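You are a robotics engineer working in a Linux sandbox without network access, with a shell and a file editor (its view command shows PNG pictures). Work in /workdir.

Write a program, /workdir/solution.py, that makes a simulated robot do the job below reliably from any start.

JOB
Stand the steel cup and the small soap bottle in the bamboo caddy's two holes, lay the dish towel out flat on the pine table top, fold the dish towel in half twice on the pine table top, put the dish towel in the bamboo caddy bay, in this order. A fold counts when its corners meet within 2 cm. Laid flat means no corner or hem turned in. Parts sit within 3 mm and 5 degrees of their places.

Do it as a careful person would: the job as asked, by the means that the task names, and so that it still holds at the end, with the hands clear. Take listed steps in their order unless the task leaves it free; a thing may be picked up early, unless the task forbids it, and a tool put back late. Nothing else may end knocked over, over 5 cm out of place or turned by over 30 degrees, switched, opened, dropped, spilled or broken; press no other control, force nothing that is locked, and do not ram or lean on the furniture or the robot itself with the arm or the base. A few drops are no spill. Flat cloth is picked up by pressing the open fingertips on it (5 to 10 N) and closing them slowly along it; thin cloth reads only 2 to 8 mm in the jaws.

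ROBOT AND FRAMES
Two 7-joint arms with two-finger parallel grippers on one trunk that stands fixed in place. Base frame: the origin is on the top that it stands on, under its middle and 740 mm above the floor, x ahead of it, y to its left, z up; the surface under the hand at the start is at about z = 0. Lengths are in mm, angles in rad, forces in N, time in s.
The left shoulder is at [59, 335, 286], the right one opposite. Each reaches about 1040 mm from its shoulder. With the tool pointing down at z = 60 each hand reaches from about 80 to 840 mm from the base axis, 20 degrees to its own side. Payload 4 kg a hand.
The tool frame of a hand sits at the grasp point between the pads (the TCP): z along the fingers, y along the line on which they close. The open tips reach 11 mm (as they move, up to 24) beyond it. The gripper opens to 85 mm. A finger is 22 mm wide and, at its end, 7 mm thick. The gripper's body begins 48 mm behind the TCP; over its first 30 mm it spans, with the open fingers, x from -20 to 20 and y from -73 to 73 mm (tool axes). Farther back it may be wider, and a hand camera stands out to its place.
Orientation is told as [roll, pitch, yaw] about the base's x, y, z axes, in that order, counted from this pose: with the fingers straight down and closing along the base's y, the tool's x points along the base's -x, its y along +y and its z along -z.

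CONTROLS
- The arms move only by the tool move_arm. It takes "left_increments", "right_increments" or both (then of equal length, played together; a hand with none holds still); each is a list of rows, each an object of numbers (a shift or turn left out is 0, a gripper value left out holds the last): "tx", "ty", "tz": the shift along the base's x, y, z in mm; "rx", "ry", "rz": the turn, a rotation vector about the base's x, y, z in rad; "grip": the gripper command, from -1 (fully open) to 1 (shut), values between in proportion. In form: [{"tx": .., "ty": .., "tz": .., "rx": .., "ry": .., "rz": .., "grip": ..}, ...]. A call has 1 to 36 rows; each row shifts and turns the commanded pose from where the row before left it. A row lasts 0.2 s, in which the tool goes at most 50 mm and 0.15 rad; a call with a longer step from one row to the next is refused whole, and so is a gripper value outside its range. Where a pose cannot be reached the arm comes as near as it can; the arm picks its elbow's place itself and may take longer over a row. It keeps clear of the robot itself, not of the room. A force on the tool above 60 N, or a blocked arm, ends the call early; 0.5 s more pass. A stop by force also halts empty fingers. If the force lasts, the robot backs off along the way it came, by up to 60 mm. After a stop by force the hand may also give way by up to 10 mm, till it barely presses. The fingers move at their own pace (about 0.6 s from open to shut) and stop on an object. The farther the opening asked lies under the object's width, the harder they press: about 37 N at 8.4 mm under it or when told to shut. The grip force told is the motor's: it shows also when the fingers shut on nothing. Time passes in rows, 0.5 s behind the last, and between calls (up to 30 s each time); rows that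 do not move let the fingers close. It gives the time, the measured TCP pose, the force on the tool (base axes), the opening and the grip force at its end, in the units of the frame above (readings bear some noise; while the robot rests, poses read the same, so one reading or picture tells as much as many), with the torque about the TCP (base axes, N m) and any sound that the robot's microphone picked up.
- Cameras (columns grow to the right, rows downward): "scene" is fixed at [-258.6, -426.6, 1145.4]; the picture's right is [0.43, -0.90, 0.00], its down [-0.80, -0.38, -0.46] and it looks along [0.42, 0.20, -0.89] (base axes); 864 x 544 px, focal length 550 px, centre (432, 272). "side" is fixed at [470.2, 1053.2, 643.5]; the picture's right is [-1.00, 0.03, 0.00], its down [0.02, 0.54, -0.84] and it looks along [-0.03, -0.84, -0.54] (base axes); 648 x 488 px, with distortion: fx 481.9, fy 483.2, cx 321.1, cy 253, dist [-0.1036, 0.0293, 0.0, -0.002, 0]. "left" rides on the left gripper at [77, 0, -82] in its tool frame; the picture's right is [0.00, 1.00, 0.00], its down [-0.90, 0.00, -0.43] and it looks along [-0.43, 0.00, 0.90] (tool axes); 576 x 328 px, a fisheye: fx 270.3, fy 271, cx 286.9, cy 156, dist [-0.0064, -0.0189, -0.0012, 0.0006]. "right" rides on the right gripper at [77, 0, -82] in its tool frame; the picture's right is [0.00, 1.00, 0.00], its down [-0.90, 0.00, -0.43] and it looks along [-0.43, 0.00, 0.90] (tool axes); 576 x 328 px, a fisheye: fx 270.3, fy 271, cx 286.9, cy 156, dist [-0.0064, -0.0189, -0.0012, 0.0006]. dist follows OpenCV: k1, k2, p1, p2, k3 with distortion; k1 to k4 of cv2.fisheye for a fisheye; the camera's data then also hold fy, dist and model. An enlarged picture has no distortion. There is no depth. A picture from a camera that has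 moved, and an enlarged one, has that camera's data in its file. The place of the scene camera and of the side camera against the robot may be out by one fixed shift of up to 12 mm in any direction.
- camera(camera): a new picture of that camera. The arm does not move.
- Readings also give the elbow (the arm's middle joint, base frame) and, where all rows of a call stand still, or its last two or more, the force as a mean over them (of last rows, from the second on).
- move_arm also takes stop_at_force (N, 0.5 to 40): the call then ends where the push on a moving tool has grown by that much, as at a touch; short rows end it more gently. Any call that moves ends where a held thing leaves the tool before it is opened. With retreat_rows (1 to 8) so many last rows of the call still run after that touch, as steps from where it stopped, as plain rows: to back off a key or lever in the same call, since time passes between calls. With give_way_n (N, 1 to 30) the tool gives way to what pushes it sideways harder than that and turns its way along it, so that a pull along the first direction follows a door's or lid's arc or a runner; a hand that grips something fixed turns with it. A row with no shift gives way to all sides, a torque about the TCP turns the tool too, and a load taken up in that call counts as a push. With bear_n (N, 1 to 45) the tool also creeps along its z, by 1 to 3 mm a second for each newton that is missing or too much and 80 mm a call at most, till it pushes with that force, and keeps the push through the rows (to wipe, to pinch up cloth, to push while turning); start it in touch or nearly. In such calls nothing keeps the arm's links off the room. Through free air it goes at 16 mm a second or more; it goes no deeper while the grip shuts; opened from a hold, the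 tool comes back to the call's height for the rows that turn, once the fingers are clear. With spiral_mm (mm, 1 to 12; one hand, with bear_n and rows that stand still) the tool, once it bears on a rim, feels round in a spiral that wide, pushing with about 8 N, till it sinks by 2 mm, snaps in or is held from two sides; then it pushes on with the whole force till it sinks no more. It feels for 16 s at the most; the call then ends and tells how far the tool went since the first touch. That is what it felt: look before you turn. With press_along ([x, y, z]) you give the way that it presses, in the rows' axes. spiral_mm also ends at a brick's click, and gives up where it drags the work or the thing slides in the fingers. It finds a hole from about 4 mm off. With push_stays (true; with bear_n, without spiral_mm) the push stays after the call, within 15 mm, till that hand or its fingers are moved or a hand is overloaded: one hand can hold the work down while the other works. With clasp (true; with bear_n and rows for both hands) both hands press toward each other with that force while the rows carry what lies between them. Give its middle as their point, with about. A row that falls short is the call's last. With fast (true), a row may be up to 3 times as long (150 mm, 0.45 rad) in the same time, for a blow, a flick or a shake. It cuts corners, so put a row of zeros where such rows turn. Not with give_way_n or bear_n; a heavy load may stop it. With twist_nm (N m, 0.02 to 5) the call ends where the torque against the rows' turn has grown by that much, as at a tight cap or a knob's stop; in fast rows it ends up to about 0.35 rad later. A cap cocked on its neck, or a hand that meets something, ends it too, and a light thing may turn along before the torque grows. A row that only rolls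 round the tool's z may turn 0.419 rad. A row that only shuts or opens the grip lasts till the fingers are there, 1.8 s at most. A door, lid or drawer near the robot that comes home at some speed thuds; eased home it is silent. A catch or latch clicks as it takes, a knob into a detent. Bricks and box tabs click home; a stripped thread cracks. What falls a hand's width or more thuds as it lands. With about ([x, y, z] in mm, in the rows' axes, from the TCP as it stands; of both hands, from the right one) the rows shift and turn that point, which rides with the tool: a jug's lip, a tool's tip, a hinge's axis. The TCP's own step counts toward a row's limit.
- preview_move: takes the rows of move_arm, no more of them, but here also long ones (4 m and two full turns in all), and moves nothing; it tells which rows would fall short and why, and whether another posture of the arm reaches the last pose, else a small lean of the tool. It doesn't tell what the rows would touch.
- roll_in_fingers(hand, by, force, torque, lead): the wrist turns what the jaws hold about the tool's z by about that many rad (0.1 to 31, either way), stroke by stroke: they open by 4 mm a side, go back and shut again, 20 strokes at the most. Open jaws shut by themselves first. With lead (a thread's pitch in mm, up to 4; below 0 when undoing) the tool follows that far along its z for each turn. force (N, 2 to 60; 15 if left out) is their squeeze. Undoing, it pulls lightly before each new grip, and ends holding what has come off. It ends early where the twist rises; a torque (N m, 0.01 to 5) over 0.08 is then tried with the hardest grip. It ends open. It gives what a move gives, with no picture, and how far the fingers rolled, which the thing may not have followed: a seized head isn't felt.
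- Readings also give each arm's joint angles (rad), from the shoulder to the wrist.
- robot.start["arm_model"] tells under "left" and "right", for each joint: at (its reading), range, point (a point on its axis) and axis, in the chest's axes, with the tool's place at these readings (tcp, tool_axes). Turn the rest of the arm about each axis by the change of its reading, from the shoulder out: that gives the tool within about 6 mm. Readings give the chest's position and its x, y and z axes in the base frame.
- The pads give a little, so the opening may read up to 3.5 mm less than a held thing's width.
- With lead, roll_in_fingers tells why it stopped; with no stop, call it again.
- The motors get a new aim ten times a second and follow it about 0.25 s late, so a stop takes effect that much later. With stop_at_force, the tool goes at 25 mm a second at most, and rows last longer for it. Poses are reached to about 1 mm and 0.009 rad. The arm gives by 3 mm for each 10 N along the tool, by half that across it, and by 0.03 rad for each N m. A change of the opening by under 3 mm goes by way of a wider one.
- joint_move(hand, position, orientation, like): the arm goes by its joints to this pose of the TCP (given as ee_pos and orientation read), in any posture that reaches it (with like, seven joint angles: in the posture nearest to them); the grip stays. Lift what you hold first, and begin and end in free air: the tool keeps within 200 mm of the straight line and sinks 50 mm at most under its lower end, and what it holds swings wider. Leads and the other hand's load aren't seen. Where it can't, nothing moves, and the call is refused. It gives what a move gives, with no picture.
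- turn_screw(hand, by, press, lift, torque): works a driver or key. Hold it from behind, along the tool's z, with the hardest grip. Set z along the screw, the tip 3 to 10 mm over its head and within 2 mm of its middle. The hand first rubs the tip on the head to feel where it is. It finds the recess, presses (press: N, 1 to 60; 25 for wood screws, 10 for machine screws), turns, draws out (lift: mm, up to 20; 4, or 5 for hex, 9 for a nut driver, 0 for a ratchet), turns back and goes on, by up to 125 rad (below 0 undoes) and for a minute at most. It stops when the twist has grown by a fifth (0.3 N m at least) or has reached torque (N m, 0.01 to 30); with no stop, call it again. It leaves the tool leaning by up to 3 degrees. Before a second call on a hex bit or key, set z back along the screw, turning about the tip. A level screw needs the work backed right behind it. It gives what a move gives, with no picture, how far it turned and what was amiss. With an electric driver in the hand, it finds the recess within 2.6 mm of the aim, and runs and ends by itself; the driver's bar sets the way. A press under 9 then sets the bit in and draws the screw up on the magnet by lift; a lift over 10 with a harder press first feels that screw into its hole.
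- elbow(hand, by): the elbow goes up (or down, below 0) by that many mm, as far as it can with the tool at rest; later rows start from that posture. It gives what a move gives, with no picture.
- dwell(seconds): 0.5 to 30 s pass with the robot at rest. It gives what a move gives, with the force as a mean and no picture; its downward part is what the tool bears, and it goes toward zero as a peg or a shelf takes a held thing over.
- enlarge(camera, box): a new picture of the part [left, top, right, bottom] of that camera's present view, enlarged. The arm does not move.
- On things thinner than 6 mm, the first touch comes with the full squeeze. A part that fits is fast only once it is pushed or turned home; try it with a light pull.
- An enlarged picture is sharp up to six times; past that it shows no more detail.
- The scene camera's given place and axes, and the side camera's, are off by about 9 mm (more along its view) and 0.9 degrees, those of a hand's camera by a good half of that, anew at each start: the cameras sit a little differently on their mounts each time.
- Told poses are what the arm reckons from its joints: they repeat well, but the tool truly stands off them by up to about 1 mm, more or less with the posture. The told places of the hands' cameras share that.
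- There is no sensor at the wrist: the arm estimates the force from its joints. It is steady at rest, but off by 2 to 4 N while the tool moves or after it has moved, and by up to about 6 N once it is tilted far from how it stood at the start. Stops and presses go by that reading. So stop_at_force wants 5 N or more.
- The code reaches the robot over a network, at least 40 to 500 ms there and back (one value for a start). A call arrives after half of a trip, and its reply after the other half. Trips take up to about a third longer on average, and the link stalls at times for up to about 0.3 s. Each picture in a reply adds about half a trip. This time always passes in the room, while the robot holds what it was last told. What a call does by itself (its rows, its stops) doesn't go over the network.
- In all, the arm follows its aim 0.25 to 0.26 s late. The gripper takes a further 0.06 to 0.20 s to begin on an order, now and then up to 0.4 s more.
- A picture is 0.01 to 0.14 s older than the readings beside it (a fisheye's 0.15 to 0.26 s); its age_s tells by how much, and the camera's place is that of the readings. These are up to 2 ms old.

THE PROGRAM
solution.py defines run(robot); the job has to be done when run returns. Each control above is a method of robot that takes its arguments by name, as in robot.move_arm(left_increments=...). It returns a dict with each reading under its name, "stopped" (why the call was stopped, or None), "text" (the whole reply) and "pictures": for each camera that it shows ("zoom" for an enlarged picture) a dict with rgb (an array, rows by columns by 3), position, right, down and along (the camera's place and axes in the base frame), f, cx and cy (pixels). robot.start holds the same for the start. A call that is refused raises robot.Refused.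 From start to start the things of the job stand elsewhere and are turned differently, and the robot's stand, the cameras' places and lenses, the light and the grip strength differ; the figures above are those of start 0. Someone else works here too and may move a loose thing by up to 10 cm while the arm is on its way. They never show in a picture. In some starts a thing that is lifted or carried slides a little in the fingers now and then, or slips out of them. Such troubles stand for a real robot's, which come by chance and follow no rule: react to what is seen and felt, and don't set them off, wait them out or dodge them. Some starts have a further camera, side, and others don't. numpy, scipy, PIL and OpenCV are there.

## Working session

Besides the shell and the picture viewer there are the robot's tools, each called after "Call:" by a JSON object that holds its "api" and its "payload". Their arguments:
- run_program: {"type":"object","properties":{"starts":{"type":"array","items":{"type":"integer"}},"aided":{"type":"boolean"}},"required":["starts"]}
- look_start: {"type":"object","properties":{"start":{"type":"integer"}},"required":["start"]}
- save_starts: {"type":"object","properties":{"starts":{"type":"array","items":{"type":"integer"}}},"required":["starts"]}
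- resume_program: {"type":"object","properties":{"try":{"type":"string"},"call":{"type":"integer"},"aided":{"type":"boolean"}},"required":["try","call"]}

Start 0 reads:
time_s: 0.0
left_ee_pos: [434.1, 152.4, 271.7]
left_orientation: [0.0, -0.002, 0.0]
left_wrist_force: [0.0, 0.0, 0.0]
left_torque: [0.0, 0.0, 0.0]
left_finger_gap: 85.3
left_finger_force: 0.0
left_joint angles: [-0.093, 0.379, -0.747, 1.618, 0.267, 1.25, 2.438]
left_elbow: [209.9, 351.0, 678.0]
right_ee_pos: [412.0, -207.2, 324.9]
right_orientation: [0.002, 0.0, -0.007]
right_wrist_force: [0.0, 0.0, 0.0]
right_torque: [0.0, 0.0, 0.0]
right_finger_gap: 85.3
right_finger_force: 0.1
right_joint angles: [2.464, -0.707, 1.367, 1.656, 0.689, 1.635, 2.03]
right_elbow: [275.8, -490.2, 610.1]
chest position: [-0.0, 0.0, 285.8]
chest axes: [[1.0, 0.0, 0.0], [0.0, 1.0, 0.0], [0.0, 0.0, 1.0]]
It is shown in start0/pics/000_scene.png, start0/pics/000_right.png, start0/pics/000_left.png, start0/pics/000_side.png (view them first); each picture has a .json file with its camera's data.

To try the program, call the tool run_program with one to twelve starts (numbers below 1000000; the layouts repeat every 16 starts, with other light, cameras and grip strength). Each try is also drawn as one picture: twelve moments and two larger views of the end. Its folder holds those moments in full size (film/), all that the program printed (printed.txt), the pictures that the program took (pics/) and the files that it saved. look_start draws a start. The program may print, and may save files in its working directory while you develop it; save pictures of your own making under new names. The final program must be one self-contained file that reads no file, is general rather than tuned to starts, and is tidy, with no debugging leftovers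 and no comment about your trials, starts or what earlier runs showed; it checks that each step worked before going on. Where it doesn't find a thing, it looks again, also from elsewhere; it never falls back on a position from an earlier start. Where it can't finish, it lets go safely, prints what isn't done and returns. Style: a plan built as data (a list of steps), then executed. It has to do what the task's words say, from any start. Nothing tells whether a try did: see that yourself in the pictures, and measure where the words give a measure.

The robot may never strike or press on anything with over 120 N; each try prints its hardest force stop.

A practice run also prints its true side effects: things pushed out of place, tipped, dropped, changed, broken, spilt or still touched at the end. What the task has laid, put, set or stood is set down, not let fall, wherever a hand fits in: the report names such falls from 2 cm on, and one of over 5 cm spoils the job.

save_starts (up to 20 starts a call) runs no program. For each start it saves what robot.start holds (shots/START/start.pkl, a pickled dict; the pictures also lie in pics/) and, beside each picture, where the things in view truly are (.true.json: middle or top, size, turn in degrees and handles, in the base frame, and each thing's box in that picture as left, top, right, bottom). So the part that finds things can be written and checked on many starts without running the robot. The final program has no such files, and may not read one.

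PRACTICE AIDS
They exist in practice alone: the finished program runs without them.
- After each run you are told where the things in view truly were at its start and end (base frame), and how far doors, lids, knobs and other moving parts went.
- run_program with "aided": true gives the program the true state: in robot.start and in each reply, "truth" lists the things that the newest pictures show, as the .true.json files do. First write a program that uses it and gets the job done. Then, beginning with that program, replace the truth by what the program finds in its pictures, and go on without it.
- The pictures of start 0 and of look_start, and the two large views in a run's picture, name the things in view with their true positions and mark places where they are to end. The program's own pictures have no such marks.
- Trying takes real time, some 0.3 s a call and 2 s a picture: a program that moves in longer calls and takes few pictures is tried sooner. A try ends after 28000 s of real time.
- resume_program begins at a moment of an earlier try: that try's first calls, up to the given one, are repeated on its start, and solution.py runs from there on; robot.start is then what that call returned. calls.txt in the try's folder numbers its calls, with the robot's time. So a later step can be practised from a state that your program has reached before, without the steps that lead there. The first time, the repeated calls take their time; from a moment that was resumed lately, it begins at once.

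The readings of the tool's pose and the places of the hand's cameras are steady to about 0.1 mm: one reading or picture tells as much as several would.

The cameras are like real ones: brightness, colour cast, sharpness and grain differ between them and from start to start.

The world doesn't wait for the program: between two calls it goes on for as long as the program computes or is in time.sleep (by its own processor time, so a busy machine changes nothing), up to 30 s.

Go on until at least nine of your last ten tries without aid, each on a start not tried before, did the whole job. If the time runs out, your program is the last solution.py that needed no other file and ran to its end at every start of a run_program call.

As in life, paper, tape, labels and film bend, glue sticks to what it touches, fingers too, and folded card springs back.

```bash
cd /workdir; ls -laR . | head -50; cat start0/pics/*.json; nproc; free -g; python3 -c "import numpy, scipy, cv2, PIL; print(numpy.__version__, scipy.__version__, cv2.__version__, PIL.__version__)"; python3 --version
```

```text
.:
total 16
drwxr-xr-x  4 agent agent 4096 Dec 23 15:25 .
drwxr-xr-x 22 root  root  4096 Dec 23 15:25 ..
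drwxr-xr-x  2 agent agent 4096 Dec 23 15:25 pics
drwxr-xr-x  3 agent agent 4096 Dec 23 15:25 start0

./pics:
total 8
drwxr-xr-x 2 agent agent 4096 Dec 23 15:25 .
drwxr-xr-x 4 agent agent 4096 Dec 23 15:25 ..

./start0:
total 12
drwxr-xr-x 3 agent agent 4096 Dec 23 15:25 .
drwxr-xr-x 4 agent agent 4096 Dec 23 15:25 ..
drwxr-xr-x 2 agent agent 4096 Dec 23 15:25 pics

./start0/pics:
total 1548
drwxr-xr-x 2 agent agent   4096 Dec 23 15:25 .
drwxr-xr-x 3 agent agent   4096 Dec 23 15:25 ..
-rw-r--r-- 1 agent agent    265 Jan  1  1970 000_left.json
-rw-r--r-- 1 agent agent 227976 Jan  1  1970 000_left.png
-rw-r--r-- 1 agent agent    269 Jan  1  1970 000_right.json
-rw-r--r-- 1 agent agent 205995 Jan  1  1970 000_right.png
-rw-r--r-- 1 agent agent    197 Jan  1  1970 000_scene.json
-rw-r--r-- 1 agent agent 709324 Jan  1  1970 000_scene.png
-rw-r--r-- 1 agent agent    271 Jan  1  1970 000_side.json
-rw-r--r-- 1 agent agent 409345 Jan  1  1970 000_side.png
{"position": [356.3, 152.9, 352.6], "right": [-0.0, 1.0, 0.0001], "down": [0.9024, -0.0, 0.4309], "along": [0.4309, 0.0002, -0.9024], "f": 270.3, "cx": 286.9, "cy": 156.0, "fy": 271.0, "dist": [-0.0064, -0.0189, -0.0012, 0.0006], "model": "fisheye", "age_s": 0.182}{"position": [335.1, -207.2, 406.5], "right": [0.0055, 1.0, 0.0028], "down": [0.903, -0.0062, 0.4297], "along": [0.4297, 0.0001, -0.903], "f": 270.3, "cx": 286.9, "cy": 156.0, "fy": 271.0, "dist": [-0.0064, -0.0189, -0.0012, 0.0006], "model": "fisheye", "age_s": 0.211}{"position": [-258.6, -426.6, 1145.4], "right": [0.4303, -0.9027, 0.0], "down": [-0.8014, -0.382, -0.4603], "along": [0.4155, 0.1981, -0.8878], "f": 550.2, "cx": 432.0, "cy": 272.0, "age_s": 0.078}{"position": [470.2, 1053.2, 643.5], "right": [-0.9994, 0.0333, 0.0], "down": [0.0179, 0.5373, -0.8432], "along":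 [-0.0281, -0.8427, -0.5376], "f": 481.9, "cx": 321.1, "cy": 253.0, "fy": 483.2, "dist": [-0.1036, 0.0293, 0.0, -0.002, 0], "model": "radial", "age_s": 0.068}2
               total        used        free      shared  buff/cache   available
Mem:               3           0           3           0           0           3
Swap:              0           0           0
2.3.5 1.16.1 4.12.0 12.3.0
Python 3.13.15
```

View /workdir/start0/pics/000_scene.png

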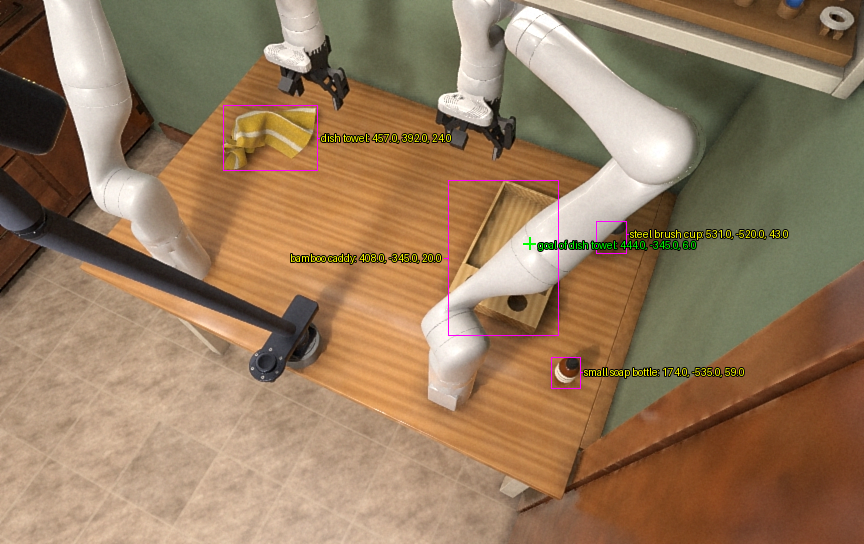

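View /workdir/start0/pics/000_right.png

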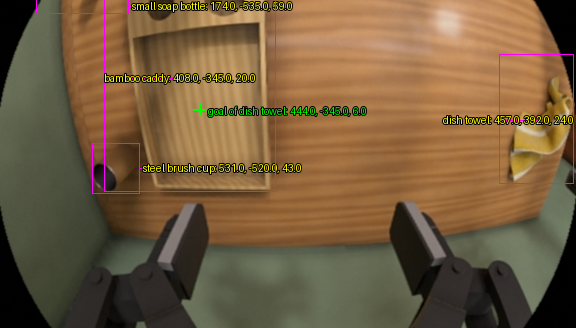

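View /workdir/start0/pics/000_left.png

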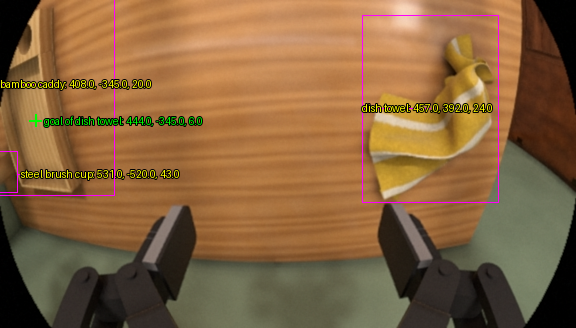

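View /workdir/start0/pics/000_side.png

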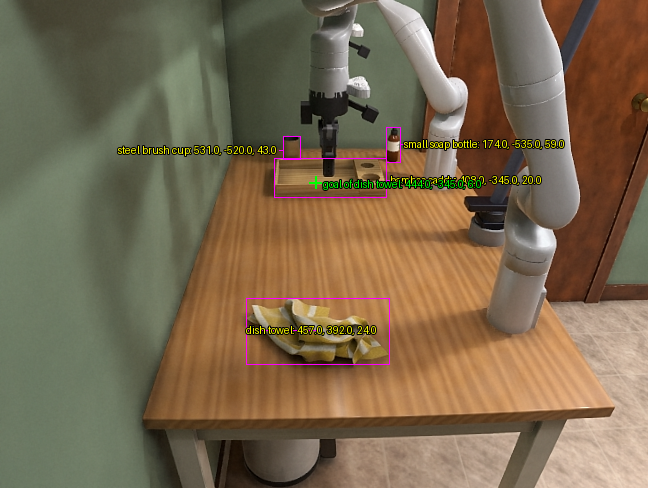

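Call:
{"api": "save_starts", "payload": {"starts": [0,1,2,3,4,5,6,7,8,9,10,11,12,13,14,15,16,17,18,19]}}

```text
shots/0: start.pkl, pics/000_scene.true.json, pics/000_right.true.json, pics/000_left.true.json, pics/000_side.true.json
shots/1: start.pkl, pics/000_scene.true.json, pics/000_right.true.json, pics/000_left.true.json, pics/000_side.true.json
shots/2: start.pkl, pics/000_scene.true.json, pics/000_right.true.json, pics/000_left.true.json, pics/000_side.true.json
shots/3: start.pkl, pics/000_scene.true.json, pics/000_right.true.json, pics/000_left.true.json, pics/000_side.true.json
shots/4: start.pkl, pics/000_scene.true.json, pics/000_right.true.json, pics/000_left.true.json, pics/000_side.true.json
shots/5: start.pkl, pics/000_scene.true.json, pics/000_right.true.json, pics/000_left.true.json, pics/000_side.true.json
shots/6: start.pkl, pics/000_scene.true.json, pics/000_right.true.json, pics/000_left.true.json, pics/000_side.true.json
shots/7: start.pkl, pics/000_scene.true.json, pics/000_right.true.json, pics/000_left.true.json, pics/000_side.true.json
shots/8: start.pkl, pics/000_scene.true.json, pics/000_right.true.json, pics/000_left.true.json, pics/000_side.true.json
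shots/9: start.pkl, pics/000_scene.true.json, pics/000_right.true.json, pics/000_left.true.json, pics/000_side.true.json
shots/10: start.pkl, pics/000_scene.true.json, pics/000_right.true.json, pics/000_left.true.json, pics/000_side.true.json
shots/11: start.pkl, pics/000_scene.true.json, pics/000_right.true.json, pics/000_left.true.json, pics/000_side.true.json
shots/12: start.pkl, pics/000_scene.true.json, pics/000_right.true.json, pics/000_left.true.json, pics/000_side.true.json
shots/13: start.pkl, pics/000_scene.true.json, pics/000_right.true.json, pics/000_left.true.json, pics/000_side.true.json
shots/14: start.pkl, pics/000_scene.true.json, pics/000_right.true.json, pics/000_left.true.json, pics/000_side.true.json
shots/15: start.pkl, pics/000_scene.true.json, pics/000_right.true.json, pics/000_left.true.json, pics/000_side.true.json
shots/16: start.pkl, pics/000_scene.true.json, pics/000_right.true.json, pics/000_left.true.json, pics/000_side.true.json
shots/17: start.pkl, pics/000_scene.true.json, pics/000_right.true.json, pics/000_left.true.json, pics/000_side.true.json
shots/18: start.pkl, pics/000_scene.true.json, pics/000_right.true.json, pics/000_left.true.json, pics/000_side.true.json
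shots/19: start.pkl, pics/000_scene.true.json, pics/000_right.true.json, pics/000_left.true.json, pics/000_side.true.json
```

```bash
cd /workdir; ls shots/0 shots/0/pics; cat shots/0/pics/000_scene.true.json; echo; python3 -c "
import pickle
s=pickle.load(open('shots/0/start.pkl','rb'))
for k,v in s.items():
    if k=='pictures':
        for c,p in v.items(): print(c,{a:(b if a!='rgb' else b.shape) for a,b in p.items()})
    else: print(k,':',v)
"
```

```text
shots/0:
pics
start.pkl

shots/0/pics:
000_left.json
000_left.png
000_left.true.json
000_right.json
000_right.png
000_right.true.json
000_scene.json
000_scene.png
000_scene.true.json
000_side.json
000_side.png
000_side.true.json
{"time_s": 0.0, "things": [{"name": "steel brush cup", "centre": [531.0, -520.0, 43.0], "size": [55.0, 55.0, 85.0], "yaw": -88.0, "tilt": 0, "foot_top_z": [0.0, 85.0], "box": [596, 221, 626, 253]}, {"name": "small soap bottle", "centre": [174.0, -535.0, 59.0], "size": [42.0, 42.0, 118.0], "yaw": -99.0, "tilt": 0, "foot_top_z": [0.0, 118.0], "box": [551, 357, 580, 388]}, {"name": "dish towel", "centre": [457.0, 392.0, 24.0], "corners": [[447.0, 458.0, 23.0], [326.0, 427.0, 3.0], [498.0, 270.0, 13.0], [599.0, 332.0, 15.0]], "top_z": 73.0, "own_corners": [[326.0, 427.0, 3.0], [436.0, 393.0, 2.0], [599.0, 332.0, 15.0], [430.0, 287.0, 1.0]], "lies_open": 0.24, "box": [223, 105, 317, 170]}, {"name": "pine table top", "top": [348.0, -25.0, 0.0], "size": [1180.0, 790.0], "yaw": -90.0}, {"name": "bamboo caddy bay", "top": [444.0, -345.0, 6.0], "size": [190.0, 246.0], "yaw": -90.0}, {"name": "bamboo caddy", "centre": [408.0, -345.0, 20.0], "size": [206.0, 336.0, 40.0], "yaw": -90.0, "tilt": 0, "foot_top_z": [0.0, 40.0], "box": [448, 180, 558, 335]}]}
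stopped : None
text : time_s: 0.0
left_ee_pos: [434.1, 152.4, 271.7]
left_orientation: [0.0, -0.002, 0.0]
left_wrist_force: [0.0, 0.0, 0.0]
left_torque: [0.0, 0.0, 0.0]
left_finger_gap: 85.3
left_finger_force: 0.0
left_joint angles: [-0.093, 0.379, -0.747, 1.618, 0.267, 1.25, 2.438]
left_elbow: [209.9, 351.0, 678.0]
right_ee_pos: [412.0, -207.2, 324.9]
right_orientation: [0.002, 0.0, -0.007]
right_wrist_force: [0.0, 0.0, 0.0]
right_torque: [0.0, 0.0, 0.0]
right_finger_gap: 85.3
right_finger_force: 0.1
right_joint angles: [2.464, -0.707, 1.367, 1.656, 0.689, 1.635, 2.03]
right_elbow: [275.8, -490.2, 610.1]
chest position: [-0.0, 0.0, 285.8]
chest axes: [[1.0, 0.0, 0.0], [0.0, 1.0, 0.0], [0.0, 0.0, 1.0]]
time_s : 0.0
left_ee_pos : [434.1, 152.4, 271.7]
left_orientation : [0.0, -0.002, 0.0]
left_wrist_force : [0.0, 0.0, 0.0]
left_torque : [0.0, 0.0, 0.0]
left_finger_gap : 85.3
left_finger_force : 0.0
left_joint angles : [-0.093, 0.379, -0.747, 1.618, 0.267, 1.25, 2.438]
left_elbow : [209.9, 351.0, 678.0]
right_ee_pos : [412.0, -207.2, 324.9]
right_orientation : [0.002, 0.0, -0.007]
right_wrist_force : [0.0, 0.0, 0.0]
right_torque : [0.0, 0.0, 0.0]
right_finger_gap : 85.3
right_finger_force : 0.1
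right_joint angles : [2.464, -0.707, 1.367, 1.656, 0.689, 1.635, 2.03]
right_elbow : [275.8, -490.2, 610.1]
chest position : [-0.0, 0.0, 285.8]
chest axes : [[1.0, 0.0, 0.0], [0.0, 1.0, 0.0], [0.0, 0.0, 1.0]]
scene {'position': array([-258.6, -426.6, 1145.4]), 'right': array([ 0.4303, -0.9027,  0.    ]), 'down': array([-0.8014, -0.382 , -0.4603]), 'along': array([ 0.4155,  0.1981, -0.8878]), 'f': 550.2, 'cx': 432.0, 'cy': 272.0, 'age_s': 0.078, 'rgb': (544, 864, 3)}
right {'position': array([ 335.1, -207.2,  406.5]), 'right': array([0.0055, 1.    , 0.0028]), 'down': array([ 0.903 , -0.0062,  0.4297]), 'along': array([ 4.297e-01,  1.000e-04, -9.030e-01]), 'f': 270.3, 'cx': 286.9, 'cy': 156.0, 'fy': 271.0, 'dist': array([-0.0064, -0.0189, -0.0012,  0.0006]), 'model': 'fisheye', 'age_s': 0.211, 'rgb': (328, 576, 3)}
left {'position': array([356.3, 152.9, 352.6]), 'right': array([-0.e+00,  1.e+00,  1.e-04]), 'down': array([ 0.9024, -0.    ,  0.4309]), 'along': array([ 4.309e-01,  2.000e-04, -9.024e-01]), 'f': 270.3, 'cx': 286.9, 'cy': 156.0, 'fy': 271.0, 'dist': array([-0.0064, -0.0189, -0.0012,  0.0006]), 'model': 'fisheye', 'age_s': 0.182, 'rgb': (328, 576, 3)}
side {'position': array([ 470.2, 1053.2,  643.5]), 'right': array([-0.9994,  0.0333,  0.    ]), 'down': array([ 0.0179,  0.5373, -0.8432]), 'along': array([-0.0281, -0.8427, -0.5376]), 'f': 481.9, 'cx': 321.1, 'cy': 253.0, 'fy': 483.2, 'dist': array([-0.1036,  0.0293,  0.    , -0.002 ,  0.    ]), 'model': 'radial', 'age_s': 0.068, 'rgb': (488, 648, 3)}
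arm_model : {'left': {'at': [-0.09268, 0.37804, -0.74752, 1.61844, 0.26756, 1.24931, 2.43788], 'range': [[-3.05433, 3.05433], [-2.19911, 2.19911], [-3.05433, 3.05433], [0.03491, 2.53073], [-3.05433, 3.05433], [-2.04204, 2.04204], [-3.05433, 3.05433]], 'point': [[60.0, 330.0, -128.3], [59.5, 335.4, 0.0], [136.2, 348.9, 195.6], [209.9, 351.1, 392.7], [357.1, 217.9, 328.7], [433.6, 152.6, 295.4], [433.7, 152.4, 128.0]], 'axis': [[0.0, 0.0, -1.0], [-0.0926, 0.9957, 0.0], [0.3674, 0.0342, 0.9294], [0.5613, 0.7887, -0.2509], [0.7233, -0.6148, -0.3145], [0.6477, 0.7619, 0.0001], [0.0012, -0.0009, -1.0]], 'slides': [False, False, False, False, False, False, False], 'tcp': [433.9, 152.2, -14.1], 'tool_axes': [[-1.0, 0.0008, -0.0012], [0.0008, 1.0, -0.0009], [0.0012, -0.0009, -1.0]]}, 'right': {'at': [2.4644, -0.70686, 1.36712, 1.65667, 0.68993, 1.63485, 2.03052], 'range': [[-3.05433, 3.05433], [-2.19911, 2.19911], [-3.05433, 3.05433], [0.03491, 2.53073], [-3.05433, 3.05433], [-2.04204, 2.04204], [-3.05433, 3.05433]], 'point': [[60.0, -330.0, -128.3], [63.4, -325.8, 0.0], [173.8, -406.5, 160.0], [275.8, -490.1, 324.0], [364.8, -302.4, 341.8], [412.2, -207.9, 348.7], [412.0, -207.4, 181.3]], 'axis': [[0.0, 0.0, 1.0], [-0.6266, -0.7793, 0.0], [-0.5061, 0.407, -0.7604], [-0.7071, 0.309, 0.636], [-0.4486, -0.8913, -0.0657], [-0.8933, 0.4495, 0.0011], [0.0002, -0.002, 1.0]], 'slides': [False, False, False, False, False, False, False], 'tcp': [411.9, -207.2, 39.2], 'tool_axes': [[-1.0, 0.0064, 0.0002], [0.0064, 1.0, 0.002], [-0.0002, 0.002, -1.0]]}}
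```

```bash
cd /workdir; mkdir -p tmp; python3 -c "
import pickle, json, numpy as np, cv2
for i in range(20):
    s=pickle.load(open(f'shots/{i}/start.pkl','rb'))
    th={}
    for c in s['pictures']:
        for t in json.load(open(f'shots/{i}/pics/000_{c}.true.json'))['things']:
            t.pop('box',None); th[t['name']]=t
    print(i, list(s['pictures']), s['left_ee_pos'], s['right_ee_pos'], s['chest position'], s['arm_model']['left']['point'][0], s['arm_model']['right']['point'][0], s['pictures']['scene']['position'], s['pictures']['scene']['f'])
    for k in sorted(th): print('   ',{a:b for a,b in th[k].items()})
ims=[pickle.load(open(f'shots/{i}/start.pkl','rb'))['pictures']['scene']['rgb'] for i in range(20)]
for k in range(0,20,4):
    m=np.vstack([np.hstack(ims[k:k+2]),np.hstack(ims[k+2:k+4])])
    cv2.imwrite(f'tmp/scenes{k}.png',m[...,::-1])
"
```

```text
0 ['scene', 'right', 'left', 'side'] [434.1, 152.4, 271.7] [412.0, -207.2, 324.9] [-0.0, 0.0, 285.8] [60.0, 330.0, -128.3] [60.0, -330.0, -128.3] [-258.6 -426.6 1145.4] 550.2
    {'name': 'bamboo caddy', 'centre': [408.0, -345.0, 20.0], 'size': [206.0, 336.0, 40.0], 'yaw': -90.0, 'tilt': 0, 'foot_top_z': [0.0, 40.0]}
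    {'name': 'bamboo caddy bay', 'top': [444.0, -345.0, 6.0], 'size': [190.0, 246.0], 'yaw': -90.0}
    {'name': 'dish towel', 'centre': [457.0, 392.0, 24.0], 'corners': [[447.0, 458.0, 23.0], [326.0, 427.0, 3.0], [498.0, 270.0, 13.0], [599.0, 332.0, 15.0]], 'top_z': 73.0, 'own_corners': [[326.0, 427.0, 3.0], [436.0, 393.0, 2.0], [599.0, 332.0, 15.0], [430.0, 287.0, 1.0]], 'lies_open': 0.24}
    {'name': 'pine table top', 'top': [348.0, -25.0, 0.0], 'size': [1180.0, 790.0], 'yaw': -90.0}
    {'name': 'small soap bottle', 'centre': [174.0, -535.0, 59.0], 'size': [42.0, 42.0, 118.0], 'yaw': -99.0, 'tilt': 0, 'foot_top_z': [0.0, 118.0]}
    {'name': 'steel brush cup', 'centre': [531.0, -520.0, 43.0], 'size': [55.0, 55.0, 85.0], 'yaw': -88.0, 'tilt': 0, 'foot_top_z': [0.0, 85.0]}
1 ['scene', 'right', 'left', 'side'] [448.7, 98.6, 227.4] [150.8, -665.4, 295.2] [0.0, 0.0, 285.8] [60.0, 330.0, -128.3] [60.0, -330.0, -128.3] [-387.4 -473.9 1128.4] 594.6
    {'name': 'bamboo caddy', 'centre': [408.0, -445.0, 20.0], 'size': [206.0, 336.0, 40.0], 'yaw': -90.0, 'tilt': 0, 'foot_top_z': [0.0, 40.0]}
    {'name': 'bamboo caddy bay', 'top': [444.0, -445.0, 6.0], 'size': [190.0, 246.0], 'yaw': -90.0}
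    {'name': 'dish towel', 'centre': [516.0, 309.0, 19.0], 'corners': [[496.0, 421.0, 15.0], [417.0, 399.0, 6.0], [518.0, 161.0, 8.0], [626.0, 209.0, 2.0]], 'top_z': 62.0, 'own_corners': [[417.0, 399.0, 6.0], [515.0, 321.0, 1.0], [626.0, 209.0, 2.0], [508.0, 268.0, 6.0]], 'lies_open': 0.24}
    {'name': 'pine table top', 'top': [348.0, -125.0, 0.0], 'size': [1180.0, 790.0], 'yaw': -90.0}
    {'name': 'small soap bottle', 'centre': [391.0, -652.0, 59.0], 'size': [42.0, 42.0, 118.0], 'yaw': 114.0, 'tilt': 0, 'foot_top_z': [0.0, 118.0]}
    {'name': 'steel brush cup', 'centre': [255.0, -636.0, 43.0], 'size': [55.0, 55.0, 85.0], 'yaw': -173.0, 'tilt': 0, 'foot_top_z': [0.0, 85.0]}
2 ['scene', 'right', 'left', 'side'] [458.6, 27.8, 227.9] [290.6, -239.6, 342.2] [0.0, -0.0, 285.7] [60.0, 330.0, -128.3] [60.0, -330.0, -128.3] [ 121.4 -317.  1361.9] 541.0
    {'name': 'bamboo caddy', 'centre': [408.0, -445.0, 20.0], 'size': [206.0, 336.0, 40.0], 'yaw': -90.0, 'tilt': 0, 'foot_top_z': [0.0, 40.0]}
    {'name': 'bamboo caddy bay', 'top': [444.0, -445.0, 6.0], 'size': [190.0, 246.0], 'yaw': -90.0}
    {'name': 'dish towel', 'centre': [489.0, 345.0, 28.0], 'corners': [[524.0, 424.0, 1.0], [371.0, 369.0, 2.0], [500.0, 234.0, 1.0], [609.0, 317.0, 2.0]], 'top_z': 83.0, 'own_corners': [[371.0, 369.0, 2.0], [468.0, 346.0, 1.0], [609.0, 317.0, 2.0], [500.0, 234.0, 1.0]], 'lies_open': 0.2}
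    {'name': 'pine table top', 'top': [348.0, -125.0, 0.0], 'size': [1180.0, 790.0], 'yaw': -90.0}
    {'name': 'small soap bottle', 'centre': [73.0, -646.0, 59.0], 'size': [42.0, 42.0, 118.0], 'yaw': 32.0, 'tilt': 0, 'foot_top_z': [0.0, 118.0]}
    {'name': 'steel brush cup', 'centre': [405.0, -625.0, 43.0], 'size': [55.0, 55.0, 85.0], 'yaw': -160.0, 'tilt': 0, 'foot_top_z': [0.0, 85.0]}
3 ['scene', 'right', 'left', 'side'] [509.2, 190.2, 227.4] [308.2, -572.6, 227.7] [-0.1, 0.2, 285.8] [60.0, 330.0, -128.3] [60.0, -330.0, -128.3] [-175.9 1427.9 1367.9] 747.3
    {'name': 'bamboo caddy', 'centre': [408.0, -345.0, 20.0], 'size': [206.0, 336.0, 40.0], 'yaw': -90.0, 'tilt': 0, 'foot_top_z': [0.0, 40.0]}
    {'name': 'bamboo caddy bay', 'top': [444.0, -345.0, 6.0], 'size': [190.0, 246.0], 'yaw': -90.0}
    {'name': 'dish towel', 'centre': [429.0, 356.0, 21.0], 'corners': [[358.0, 420.0, 15.0], [301.0, 362.0, 6.0], [456.0, 241.0, 1.0], [572.0, 300.0, 19.0]], 'top_z': 63.0, 'own_corners': [[301.0, 362.0, 6.0], [411.0, 359.0, 1.0], [559.0, 358.0, 4.0], [456.0, 241.0, 1.0]], 'lies_open': 0.23}
    {'name': 'pine table top', 'top': [348.0, -25.0, 0.0], 'size': [1180.0, 790.0], 'yaw': -90.0}
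    {'name': 'small soap bottle', 'centre': [264.0, -549.0, 59.0], 'size': [42.0, 42.0, 118.0], 'yaw': -79.0, 'tilt': 0, 'foot_top_z': [0.0, 118.0]}
    {'name': 'steel brush cup', 'centre': [450.0, -506.0, 43.0], 'size': [55.0, 55.0, 85.0], 'yaw': 35.0, 'tilt': 0, 'foot_top_z': [0.0, 85.0]}
4 ['scene', 'right', 'left', 'side'] [415.7, 349.7, 289.7] [457.9, -41.9, 227.7] [-0.1, -0.1, 285.6] [60.0, 330.0, -128.3] [60.0, -330.0, -128.3] [-282.9  656.6 1034.5] 653.4
    {'name': 'bamboo caddy', 'centre': [358.0, -245.0, 20.0], 'size': [206.0, 336.0, 40.0], 'yaw': -90.0, 'tilt': 0, 'foot_top_z': [0.0, 40.0]}
    {'name': 'bamboo caddy bay', 'top': [394.0, -245.0, 6.0], 'size': [190.0, 246.0], 'yaw': -90.0}
    {'name': 'dish towel', 'centre': [361.0, 504.0, 26.0], 'corners': [[371.0, 587.0, 1.0], [234.0, 499.0, 4.0], [424.0, 408.0, 31.0], [503.0, 472.0, 1.0]], 'top_z': 82.0, 'own_corners': [[234.0, 499.0, 4.0], [341.0, 495.0, 1.0], [491.0, 505.0, 13.0], [338.0, 408.0, 1.0]], 'lies_open': 0.24}
    {'name': 'pine table top', 'top': [298.0, 75.0, 0.0], 'size': [1180.0, 790.0], 'yaw': -90.0}
    {'name': 'small soap bottle', 'centre': [376.0, -436.0, 59.0], 'size': [42.0, 42.0, 118.0], 'yaw': 106.0, 'tilt': 0, 'foot_top_z': [0.0, 118.0]}
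    {'name': 'steel brush cup', 'centre': [207.0, -421.0, 43.0], 'size': [55.0, 55.0, 85.0], 'yaw': 118.0, 'tilt': 0, 'foot_top_z': [0.0, 85.0]}
5 ['scene', 'right', 'left', 'side'] [451.4, 89.0, 250.1] [255.3, -620.6, 257.3] [0.0, -0.0, 285.6] [60.0, 330.0, -128.3] [60.0, -330.0, -128.3] [-688.2 -536.5  778. ] 716.2
    {'name': 'bamboo caddy', 'centre': [408.0, -445.0, 20.0], 'size': [206.0, 336.0, 40.0], 'yaw': -90.0, 'tilt': 0, 'foot_top_z': [0.0, 40.0]}
    {'name': 'bamboo caddy bay', 'top': [444.0, -445.0, 6.0], 'size': [190.0, 246.0], 'yaw': -90.0}
    {'name': 'dish towel', 'centre': [491.0, 305.0, 20.0], 'corners': [[439.0, 395.0, 16.0], [368.0, 355.0, 2.0], [548.0, 197.0, 1.0], [622.0, 214.0, 23.0]], 'top_z': 67.0, 'own_corners': [[368.0, 355.0, 2.0], [486.0, 304.0, 1.0], [605.0, 238.0, 3.0], [468.0, 216.0, 1.0]], 'lies_open': 0.22}
    {'name': 'pine table top', 'top': [348.0, -125.0, 0.0], 'size': [1180.0, 790.0], 'yaw': -90.0}
    {'name': 'small soap bottle', 'centre': [326.0, -639.0, 59.0], 'size': [42.0, 42.0, 118.0], 'yaw': 171.0, 'tilt': 0, 'foot_top_z': [0.0, 118.0]}
    {'name': 'steel brush cup', 'centre': [511.0, -624.0, 43.0], 'size': [55.0, 55.0, 85.0], 'yaw': -83.0, 'tilt': 0, 'foot_top_z': [0.0, 85.0]}
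6 ['scene', 'right', 'left', 'side'] [481.3, 253.8, 228.3] [311.8, -564.0, 329.5] [-0.2, 0.2, 285.6] [60.0, 330.0, -128.3] [60.0, -330.0, -128.3] [-104.2  753.   980.2] 688.2
    {'name': 'bamboo caddy', 'centre': [408.0, -345.0, 20.0], 'size': [206.0, 336.0, 40.0], 'yaw': -90.0, 'tilt': 0, 'foot_top_z': [0.0, 40.0]}
    {'name': 'bamboo caddy bay', 'top': [444.0, -345.0, 6.0], 'size': [190.0, 246.0], 'yaw': -90.0}
    {'name': 'dish towel', 'centre': [428.0, 367.0, 25.0], 'corners': [[415.0, 436.0, 13.0], [299.0, 347.0, 6.0], [513.0, 272.0, 1.0], [559.0, 350.0, 2.0]], 'top_z': 82.0, 'own_corners': [[299.0, 347.0, 6.0], [418.0, 357.0, 1.0], [559.0, 350.0, 2.0], [409.0, 278.0, 1.0]], 'lies_open': 0.23}
    {'name': 'pine table top', 'top': [348.0, -25.0, 0.0], 'size': [1180.0, 790.0], 'yaw': -90.0}
    {'name': 'small soap bottle', 'centre': [421.0, -520.0, 59.0], 'size': [42.0, 42.0, 118.0], 'yaw': 16.0, 'tilt': 0, 'foot_top_z': [0.0, 118.0]}
    {'name': 'steel brush cup', 'centre': [312.0, -553.0, 43.0], 'size': [55.0, 55.0, 85.0], 'yaw': 96.0, 'tilt': 0, 'foot_top_z': [0.0, 85.0]}
7 ['scene', 'right', 'left', 'side'] [426.8, 171.4, 288.8] [307.1, -571.5, 287.4] [0.1, -0.1, 285.7] [60.0, 330.0, -128.3] [60.0, -330.0, -128.3] [-161.6  934.5 1337.4] 747.3
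    {'name': 'bamboo caddy', 'centre': [308.0, -345.0, 20.0], 'size': [206.0, 336.0, 40.0], 'yaw': -90.0, 'tilt': 0, 'foot_top_z': [0.0, 40.0]}
    {'name': 'bamboo caddy bay', 'top': [344.0, -345.0, 6.0], 'size': [190.0, 246.0], 'yaw': -90.0}
    {'name': 'dish towel', 'centre': [340.0, 351.0, 18.0], 'corners': [[327.0, 437.0, 26.0], [250.0, 429.0, 4.0], [289.0, 250.0, 1.0], [435.0, 242.0, 2.0]], 'top_z': 62.0, 'own_corners': [[250.0, 429.0, 4.0], [339.0, 354.0, 1.0], [435.0, 242.0, 2.0], [289.0, 250.0, 1.0]], 'lies_open': 0.22}
    {'name': 'pine table top', 'top': [248.0, -25.0, 0.0], 'size': [1180.0, 790.0], 'yaw': -90.0}
    {'name': 'small soap bottle', 'centre': [339.0, -553.0, 59.0], 'size': [42.0, 42.0, 118.0], 'yaw': -56.0, 'tilt': 0, 'foot_top_z': [0.0, 118.0]}
    {'name': 'steel brush cup', 'centre': [27.0, -491.0, 43.0], 'size': [55.0, 55.0, 85.0], 'yaw': 131.0, 'tilt': 0, 'foot_top_z': [0.0, 85.0]}
8 ['scene', 'right', 'left', 'side'] [405.8, 216.1, 305.4] [313.6, -563.5, 320.7] [0.0, -0.1, 285.6] [60.0, 330.0, -128.3] [60.0, -330.0, -128.3] [-338.7  887.8 1238.6] 747.3
    {'name': 'bamboo caddy', 'centre': [408.0, -345.0, 20.0], 'size': [206.0, 336.0, 40.0], 'yaw': -90.0, 'tilt': 0, 'foot_top_z': [0.0, 40.0]}
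    {'name': 'bamboo caddy bay', 'top': [444.0, -345.0, 6.0], 'size': [190.0, 246.0], 'yaw': -90.0}
    {'name': 'dish towel', 'centre': [453.0, 336.0, 19.0], 'corners': [[446.0, 416.0, 20.0], [319.0, 374.0, 3.0], [489.0, 214.0, 1.0], [588.0, 300.0, 2.0]], 'top_z': 66.0, 'own_corners': [[319.0, 374.0, 3.0], [437.0, 335.0, 2.0], [588.0, 300.0, 2.0], [407.0, 240.0, 2.0]], 'lies_open': 0.26}
    {'name': 'pine table top', 'top': [348.0, -25.0, 0.0], 'size': [1180.0, 790.0], 'yaw': -90.0}
    {'name': 'small soap bottle', 'centre': [241.0, -541.0, 59.0], 'size': [42.0, 42.0, 118.0], 'yaw': -60.0, 'tilt': 0, 'foot_top_z': [0.0, 118.0]}
    {'name': 'steel brush cup', 'centre': [456.0, -514.0, 43.0], 'size': [55.0, 55.0, 85.0], 'yaw': 96.0, 'tilt': 0, 'foot_top_z': [0.0, 85.0]}
9 ['scene', 'right', 'left', 'side'] [543.2, -15.9, 324.9] [91.2, -673.0, 356.8] [-0.1, -0.0, 285.9] [60.0, 330.0, -128.3] [60.0, -330.0, -128.3] [-654.8 -342.1  988.5] 682.9
    {'name': 'bamboo caddy', 'centre': [358.0, -495.0, 20.0], 'size': [206.0, 336.0, 40.0], 'yaw': -90.0, 'tilt': 0, 'foot_top_z': [0.0, 40.0]}
    {'name': 'bamboo caddy bay', 'top': [394.0, -495.0, 6.0], 'size': [190.0, 246.0], 'yaw': -90.0}
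    {'name': 'dish towel', 'centre': [354.0, 263.0, 22.0], 'corners': [[340.0, 361.0, 16.0], [267.0, 357.0, 4.0], [341.0, 125.0, 8.0], [461.0, 167.0, 1.0]], 'top_z': 69.0, 'own_corners': [[267.0, 357.0, 4.0], [348.0, 280.0, 1.0], [461.0, 167.0, 1.0], [325.0, 212.0, 1.0]], 'lies_open': 0.22}
    {'name': 'pine table top', 'top': [298.0, -175.0, 0.0], 'size': [1180.0, 790.0], 'yaw': -90.0}
    {'name': 'small soap bottle', 'centre': [87.0, -630.0, 59.0], 'size': [42.0, 42.0, 118.0], 'yaw': -88.0, 'tilt': 0, 'foot_top_z': [0.0, 118.0]}
    {'name': 'steel brush cup', 'centre': [116.0, -709.0, 43.0], 'size': [55.0, 55.0, 85.0], 'yaw': 132.0, 'tilt': 0, 'foot_top_z': [0.0, 85.0]}
10 ['scene', 'right', 'left', 'side'] [431.4, 159.2, 253.1] [414.7, -198.2, 288.9] [0.1, -0.1, 285.9] [60.0, 330.0, -128.3] [60.0, -330.0, -128.3] [  -3.7  826.6 1424.9] 747.3
    {'name': 'bamboo caddy', 'centre': [408.0, -345.0, 20.0], 'size': [206.0, 336.0, 40.0], 'yaw': -90.0, 'tilt': 0, 'foot_top_z': [0.0, 40.0]}
    {'name': 'bamboo caddy bay', 'top': [444.0, -345.0, 6.0], 'size': [190.0, 246.0], 'yaw': -90.0}
    {'name': 'dish towel', 'centre': [500.0, 409.0, 20.0], 'corners': [[493.0, 484.0, 17.0], [367.0, 424.0, 4.0], [527.0, 293.0, 24.0], [641.0, 384.0, 4.0]], 'top_z': 70.0, 'own_corners': [[367.0, 424.0, 4.0], [493.0, 410.0, 2.0], [641.0, 384.0, 4.0], [450.0, 324.0, 2.0]], 'lies_open': 0.26}
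    {'name': 'pine table top', 'top': [348.0, -25.0, 0.0], 'size': [1180.0, 790.0], 'yaw': -90.0}
    {'name': 'small soap bottle', 'centre': [249.0, -564.0, 59.0], 'size': [42.0, 42.0, 118.0], 'yaw': -72.0, 'tilt': 0, 'foot_top_z': [0.0, 118.0]}
    {'name': 'steel brush cup', 'centre': [411.0, -551.0, 43.0], 'size': [55.0, 55.0, 85.0], 'yaw': -179.0, 'tilt': 0, 'foot_top_z': [0.0, 85.0]}
11 ['scene', 'right', 'left', 'side'] [542.2, -38.3, 326.7] [290.2, -355.8, 302.5] [-0.2, -0.1, 285.9] [60.0, 330.0, -128.3] [60.0, -330.0, -128.3] [-453.1 -424.3 1144.8] 653.2
    {'name': 'bamboo caddy', 'centre': [358.0, -495.0, 20.0], 'size': [206.0, 336.0, 40.0], 'yaw': -90.0, 'tilt': 0, 'foot_top_z': [0.0, 40.0]}
    {'name': 'bamboo caddy bay', 'top': [394.0, -495.0, 6.0], 'size': [190.0, 246.0], 'yaw': -90.0}
    {'name': 'dish towel', 'centre': [374.0, 259.0, 18.0], 'corners': [[383.0, 334.0, 17.0], [271.0, 342.0, 3.0], [317.0, 121.0, 1.0], [514.0, 167.0, 1.0]], 'top_z': 62.0, 'own_corners': [[271.0, 342.0, 3.0], [371.0, 271.0, 2.0], [511.0, 176.0, 1.0], [317.0, 121.0, 1.0]], 'lies_open': 0.29}
    {'name': 'pine table top', 'top': [298.0, -175.0, 0.0], 'size': [1180.0, 790.0], 'yaw': -90.0}
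    {'name': 'small soap bottle', 'centre': [68.0, -603.0, 59.0], 'size': [42.0, 42.0, 118.0], 'yaw': -151.0, 'tilt': 0, 'foot_top_z': [0.0, 118.0]}
    {'name': 'steel brush cup', 'centre': [53.0, -721.0, 43.0], 'size': [55.0, 55.0, 85.0], 'yaw': 136.0, 'tilt': 0, 'foot_top_z': [0.0, 85.0]}
12 ['scene', 'right', 'left', 'side'] [561.4, 473.3, 227.2] [370.5, -66.0, 313.9] [0.1, 0.1, 285.8] [60.0, 330.0, -128.3] [60.0, -330.0, -128.3] [-339.1  762.8  854.1] 646.0
    {'name': 'bamboo caddy', 'centre': [408.0, -245.0, 20.0], 'size': [206.0, 336.0, 40.0], 'yaw': -90.0, 'tilt': 0, 'foot_top_z': [0.0, 40.0]}
    {'name': 'bamboo caddy bay', 'top': [444.0, -245.0, 6.0], 'size': [190.0, 246.0], 'yaw': -90.0}
    {'name': 'dish towel', 'centre': [541.0, 448.0, 26.0], 'corners': [[536.0, 519.0, 14.0], [407.0, 469.0, 5.0], [618.0, 356.0, 17.0], [688.0, 396.0, 11.0]], 'top_z': 86.0, 'own_corners': [[407.0, 469.0, 5.0], [528.0, 453.0, 1.0], [681.0, 418.0, 2.0], [549.0, 363.0, 1.0]], 'lies_open': 0.21}
    {'name': 'pine table top', 'top': [348.0, 75.0, 0.0], 'size': [1180.0, 790.0], 'yaw': -90.0}
    {'name': 'small soap bottle', 'centre': [196.0, -406.0, 59.0], 'size': [42.0, 42.0, 118.0], 'yaw': 54.0, 'tilt': 0, 'foot_top_z': [0.0, 118.0]}
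    {'name': 'steel brush cup', 'centre': [400.0, -443.0, 43.0], 'size': [55.0, 55.0, 85.0], 'yaw': -71.0, 'tilt': 0, 'foot_top_z': [0.0, 85.0]}
13 ['scene', 'right', 'left', 'side'] [543.6, 12.5, 321.1] [417.6, -467.3, 260.5] [0.0, -0.2, 285.8] [60.0, 330.0, -128.3] [60.0, -330.0, -128.3] [-664.  -642.4  850.4] 583.9
    {'name': 'bamboo caddy', 'centre': [358.0, -495.0, 20.0], 'size': [206.0, 336.0, 40.0], 'yaw': -90.0, 'tilt': 0, 'foot_top_z': [0.0, 40.0]}
    {'name': 'bamboo caddy bay', 'top': [394.0, -495.0, 6.0], 'size': [190.0, 246.0], 'yaw': -90.0}
    {'name': 'dish towel', 'centre': [433.0, 198.0, 19.0], 'corners': [[389.0, 299.0, 22.0], [332.0, 275.0, 1.0], [473.0, 57.0, 9.0], [572.0, 120.0, 1.0]], 'top_z': 59.0, 'own_corners': [[332.0, 275.0, 1.0], [429.0, 205.0, 1.0], [572.0, 125.0, 1.0], [436.0, 136.0, 1.0]], 'lies_open': 0.25}
    {'name': 'pine table top', 'top': [298.0, -175.0, 0.0], 'size': [1180.0, 790.0], 'yaw': -90.0}
    {'name': 'small soap bottle', 'centre': [11.0, -613.0, 59.0], 'size': [42.0, 42.0, 118.0], 'yaw': 10.0, 'tilt': 0, 'foot_top_z': [0.0, 118.0]}
    {'name': 'steel brush cup', 'centre': [180.0, -670.0, 43.0], 'size': [55.0, 55.0, 85.0], 'yaw': 61.0, 'tilt': 0, 'foot_top_z': [0.0, 85.0]}
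14 ['scene', 'right', 'left', 'side'] [463.9, 282.1, 227.6] [447.7, -104.6, 227.8] [0.0, -0.0, 285.7] [60.0, 330.0, -128.3] [60.0, -330.0, -128.3] [-504.2 1398.8 1223.4] 747.3
    {'name': 'bamboo caddy', 'centre': [408.0, -295.0, 20.0], 'size': [206.0, 336.0, 40.0], 'yaw': -90.0, 'tilt': 0, 'foot_top_z': [0.0, 40.0]}
    {'name': 'bamboo caddy bay', 'top': [444.0, -295.0, 6.0], 'size': [190.0, 246.0], 'yaw': -90.0}
    {'name': 'dish towel', 'centre': [415.0, 440.0, 26.0], 'corners': [[389.0, 519.0, 1.0], [283.0, 442.0, 3.0], [495.0, 350.0, 1.0], [548.0, 437.0, 4.0]], 'top_z': 77.0, 'own_corners': [[283.0, 442.0, 3.0], [406.0, 467.0, 1.0], [548.0, 437.0, 4.0], [418.0, 376.0, 4.0]], 'lies_open': 0.2}
    {'name': 'pine table top', 'top': [348.0, 25.0, 0.0], 'size': [1180.0, 790.0], 'yaw': -90.0}
    {'name': 'small soap bottle', 'centre': [418.0, -464.0, 59.0], 'size': [42.0, 42.0, 118.0], 'yaw': -103.0, 'tilt': 0, 'foot_top_z': [0.0, 118.0]}
    {'name': 'steel brush cup', 'centre': [190.0, -455.0, 43.0], 'size': [55.0, 55.0, 85.0], 'yaw': -100.0, 'tilt': 0, 'foot_top_z': [0.0, 85.0]}
15 ['scene', 'right', 'left', 'side'] [484.3, 247.4, 321.1] [482.6, -250.3, 283.3] [-0.1, -0.2, 285.9] [60.0, 330.0, -128.3] [60.0, -330.0, -128.3] [-344.2 1165.4  904.8] 747.3
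    {'name': 'bamboo caddy', 'centre': [408.0, -345.0, 20.0], 'size': [206.0, 336.0, 40.0], 'yaw': -90.0, 'tilt': 0, 'foot_top_z': [0.0, 40.0]}
    {'name': 'bamboo caddy bay', 'top': [444.0, -345.0, 6.0], 'size': [190.0, 246.0], 'yaw': -90.0}
    {'name': 'dish towel', 'centre': [414.0, 397.0, 24.0], 'corners': [[331.0, 438.0, 48.0], [281.0, 395.0, 4.0], [479.0, 315.0, 2.0], [564.0, 409.0, 1.0]], 'top_z': 75.0, 'own_corners': [[281.0, 395.0, 4.0], [380.0, 393.0, 1.0], [564.0, 409.0, 1.0], [423.0, 323.0, 1.0]], 'lies_open': 0.21}
    {'name': 'pine table top', 'top': [348.0, -25.0, 0.0], 'size': [1180.0, 790.0], 'yaw': -90.0}
    {'name': 'small soap bottle', 'centre': [444.0, -543.0, 59.0], 'size': [42.0, 42.0, 118.0], 'yaw': 71.0, 'tilt': 0, 'foot_top_z': [0.0, 118.0]}
    {'name': 'steel brush cup', 'centre': [182.0, -513.0, 43.0], 'size': [55.0, 55.0, 85.0], 'yaw': 127.0, 'tilt': 0, 'foot_top_z': [0.0, 85.0]}
16 ['scene', 'right', 'left', 'side'] [424.3, 176.6, 278.8] [308.7, -572.6, 268.0] [-0.2, -0.1, 285.8] [60.0, 330.0, -128.3] [60.0, -330.0, -128.3] [  -7.4  591.7 1145. ] 636.3
    {'name': 'bamboo caddy', 'centre': [408.0, -345.0, 20.0], 'size': [206.0, 336.0, 40.0], 'yaw': -90.0, 'tilt': 0, 'foot_top_z': [0.0, 40.0]}
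    {'name': 'bamboo caddy bay', 'top': [444.0, -345.0, 6.0], 'size': [190.0, 246.0], 'yaw': -90.0}
    {'name': 'dish towel', 'centre': [457.0, 392.0, 24.0], 'corners': [[447.0, 458.0, 23.0], [326.0, 427.0, 3.0], [498.0, 270.0, 13.0], [599.0, 332.0, 15.0]], 'top_z': 73.0, 'own_corners': [[326.0, 427.0, 3.0], [436.0, 393.0, 2.0], [599.0, 332.0, 15.0], [430.0, 287.0, 1.0]], 'lies_open': 0.24}
    {'name': 'pine table top', 'top': [348.0, -25.0, 0.0], 'size': [1180.0, 790.0], 'yaw': -90.0}
    {'name': 'small soap bottle', 'centre': [174.0, -535.0, 59.0], 'size': [42.0, 42.0, 118.0], 'yaw': -99.0, 'tilt': 0, 'foot_top_z': [0.0, 118.0]}
    {'name': 'steel brush cup', 'centre': [531.0, -520.0, 43.0], 'size': [55.0, 55.0, 85.0], 'yaw': -88.0, 'tilt': 0, 'foot_top_z': [0.0, 85.0]}
17 ['scene', 'right', 'left', 'side'] [457.5, 48.8, 227.9] [406.7, -360.7, 292.5] [-0.2, 0.1, 285.9] [60.0, 330.0, -128.3] [60.0, -330.0, -128.3] [-353.6 -594.1 1098.9] 547.6
    {'name': 'bamboo caddy', 'centre': [408.0, -445.0, 20.0], 'size': [206.0, 336.0, 40.0], 'yaw': -90.0, 'tilt': 0, 'foot_top_z': [0.0, 40.0]}
    {'name': 'bamboo caddy bay', 'top': [444.0, -445.0, 6.0], 'size': [190.0, 246.0], 'yaw': -90.0}
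    {'name': 'dish towel', 'centre': [516.0, 309.0, 19.0], 'corners': [[496.0, 421.0, 15.0], [417.0, 399.0, 6.0], [518.0, 161.0, 8.0], [626.0, 209.0, 2.0]], 'top_z': 62.0, 'own_corners': [[417.0, 399.0, 6.0], [515.0, 321.0, 1.0], [626.0, 209.0, 2.0], [508.0, 268.0, 6.0]], 'lies_open': 0.24}
    {'name': 'pine table top', 'top': [348.0, -125.0, 0.0], 'size': [1180.0, 790.0], 'yaw': -90.0}
    {'name': 'small soap bottle', 'centre': [391.0, -652.0, 59.0], 'size': [42.0, 42.0, 118.0], 'yaw': 114.0, 'tilt': 0, 'foot_top_z': [0.0, 118.0]}
    {'name': 'steel brush cup', 'centre': [255.0, -636.0, 43.0], 'size': [55.0, 55.0, 85.0], 'yaw': -173.0, 'tilt': 0, 'foot_top_z': [0.0, 85.0]}
18 ['scene', 'right', 'left', 'side'] [456.4, 60.9, 226.9] [310.3, -213.4, 357.1] [0.0, -0.0, 286.1] [60.0, 330.0, -128.3] [60.0, -330.0, -128.3] [-133.  -199.8 1314.8] 728.2
    {'name': 'bamboo caddy', 'centre': [408.0, -445.0, 20.0], 'size': [206.0, 336.0, 40.0], 'yaw': -90.0, 'tilt': 0, 'foot_top_z': [0.0, 40.0]}
    {'name': 'bamboo caddy bay', 'top': [444.0, -445.0, 6.0], 'size': [190.0, 246.0], 'yaw': -90.0}
    {'name': 'dish towel', 'centre': [489.0, 345.0, 28.0], 'corners': [[524.0, 424.0, 1.0], [371.0, 369.0, 2.0], [500.0, 234.0, 1.0], [609.0, 317.0, 2.0]], 'top_z': 83.0, 'own_corners': [[371.0, 369.0, 2.0], [468.0, 346.0, 1.0], [609.0, 317.0, 2.0], [500.0, 234.0, 1.0]], 'lies_open': 0.2}
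    {'name': 'pine table top', 'top': [348.0, -125.0, 0.0], 'size': [1180.0, 790.0], 'yaw': -90.0}
    {'name': 'small soap bottle', 'centre': [73.0, -646.0, 59.0], 'size': [42.0, 42.0, 118.0], 'yaw': 32.0, 'tilt': 0, 'foot_top_z': [0.0, 118.0]}
    {'name': 'steel brush cup', 'centre': [405.0, -625.0, 43.0], 'size': [55.0, 55.0, 85.0], 'yaw': -160.0, 'tilt': 0, 'foot_top_z': [0.0, 85.0]}
19 ['scene', 'right', 'left', 'side'] [424.9, 175.1, 301.1] [309.8, -572.6, 287.9] [-0.1, 0.0, 285.8] [60.0, 330.0, -128.3] [60.0, -330.0, -128.3] [-112.7  835.3  884.7] 732.0
    {'name': 'bamboo caddy', 'centre': [408.0, -345.0, 20.0], 'size': [206.0, 336.0, 40.0], 'yaw': -90.0, 'tilt': 0, 'foot_top_z': [0.0, 40.0]}
    {'name': 'bamboo caddy bay', 'top': [444.0, -345.0, 6.0], 'size': [190.0, 246.0], 'yaw': -90.0}
    {'name': 'dish towel', 'centre': [429.0, 356.0, 21.0], 'corners': [[358.0, 420.0, 15.0], [301.0, 362.0, 6.0], [456.0, 241.0, 1.0], [572.0, 300.0, 19.0]], 'top_z': 63.0, 'own_corners': [[301.0, 362.0, 6.0], [411.0, 359.0, 1.0], [559.0, 358.0, 4.0], [456.0, 241.0, 1.0]], 'lies_open': 0.23}
    {'name': 'pine table top', 'top': [348.0, -25.0, 0.0], 'size': [1180.0, 790.0], 'yaw': -90.0}
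    {'name': 'small soap bottle', 'centre': [264.0, -549.0, 59.0], 'size': [42.0, 42.0, 118.0], 'yaw': -79.0, 'tilt': 0, 'foot_top_z': [0.0, 118.0]}
    {'name': 'steel brush cup', 'centre': [450.0, -506.0, 43.0], 'size': [55.0, 55.0, 85.0], 'yaw': 35.0, 'tilt': 0, 'foot_top_z': [0.0, 85.0]}
```

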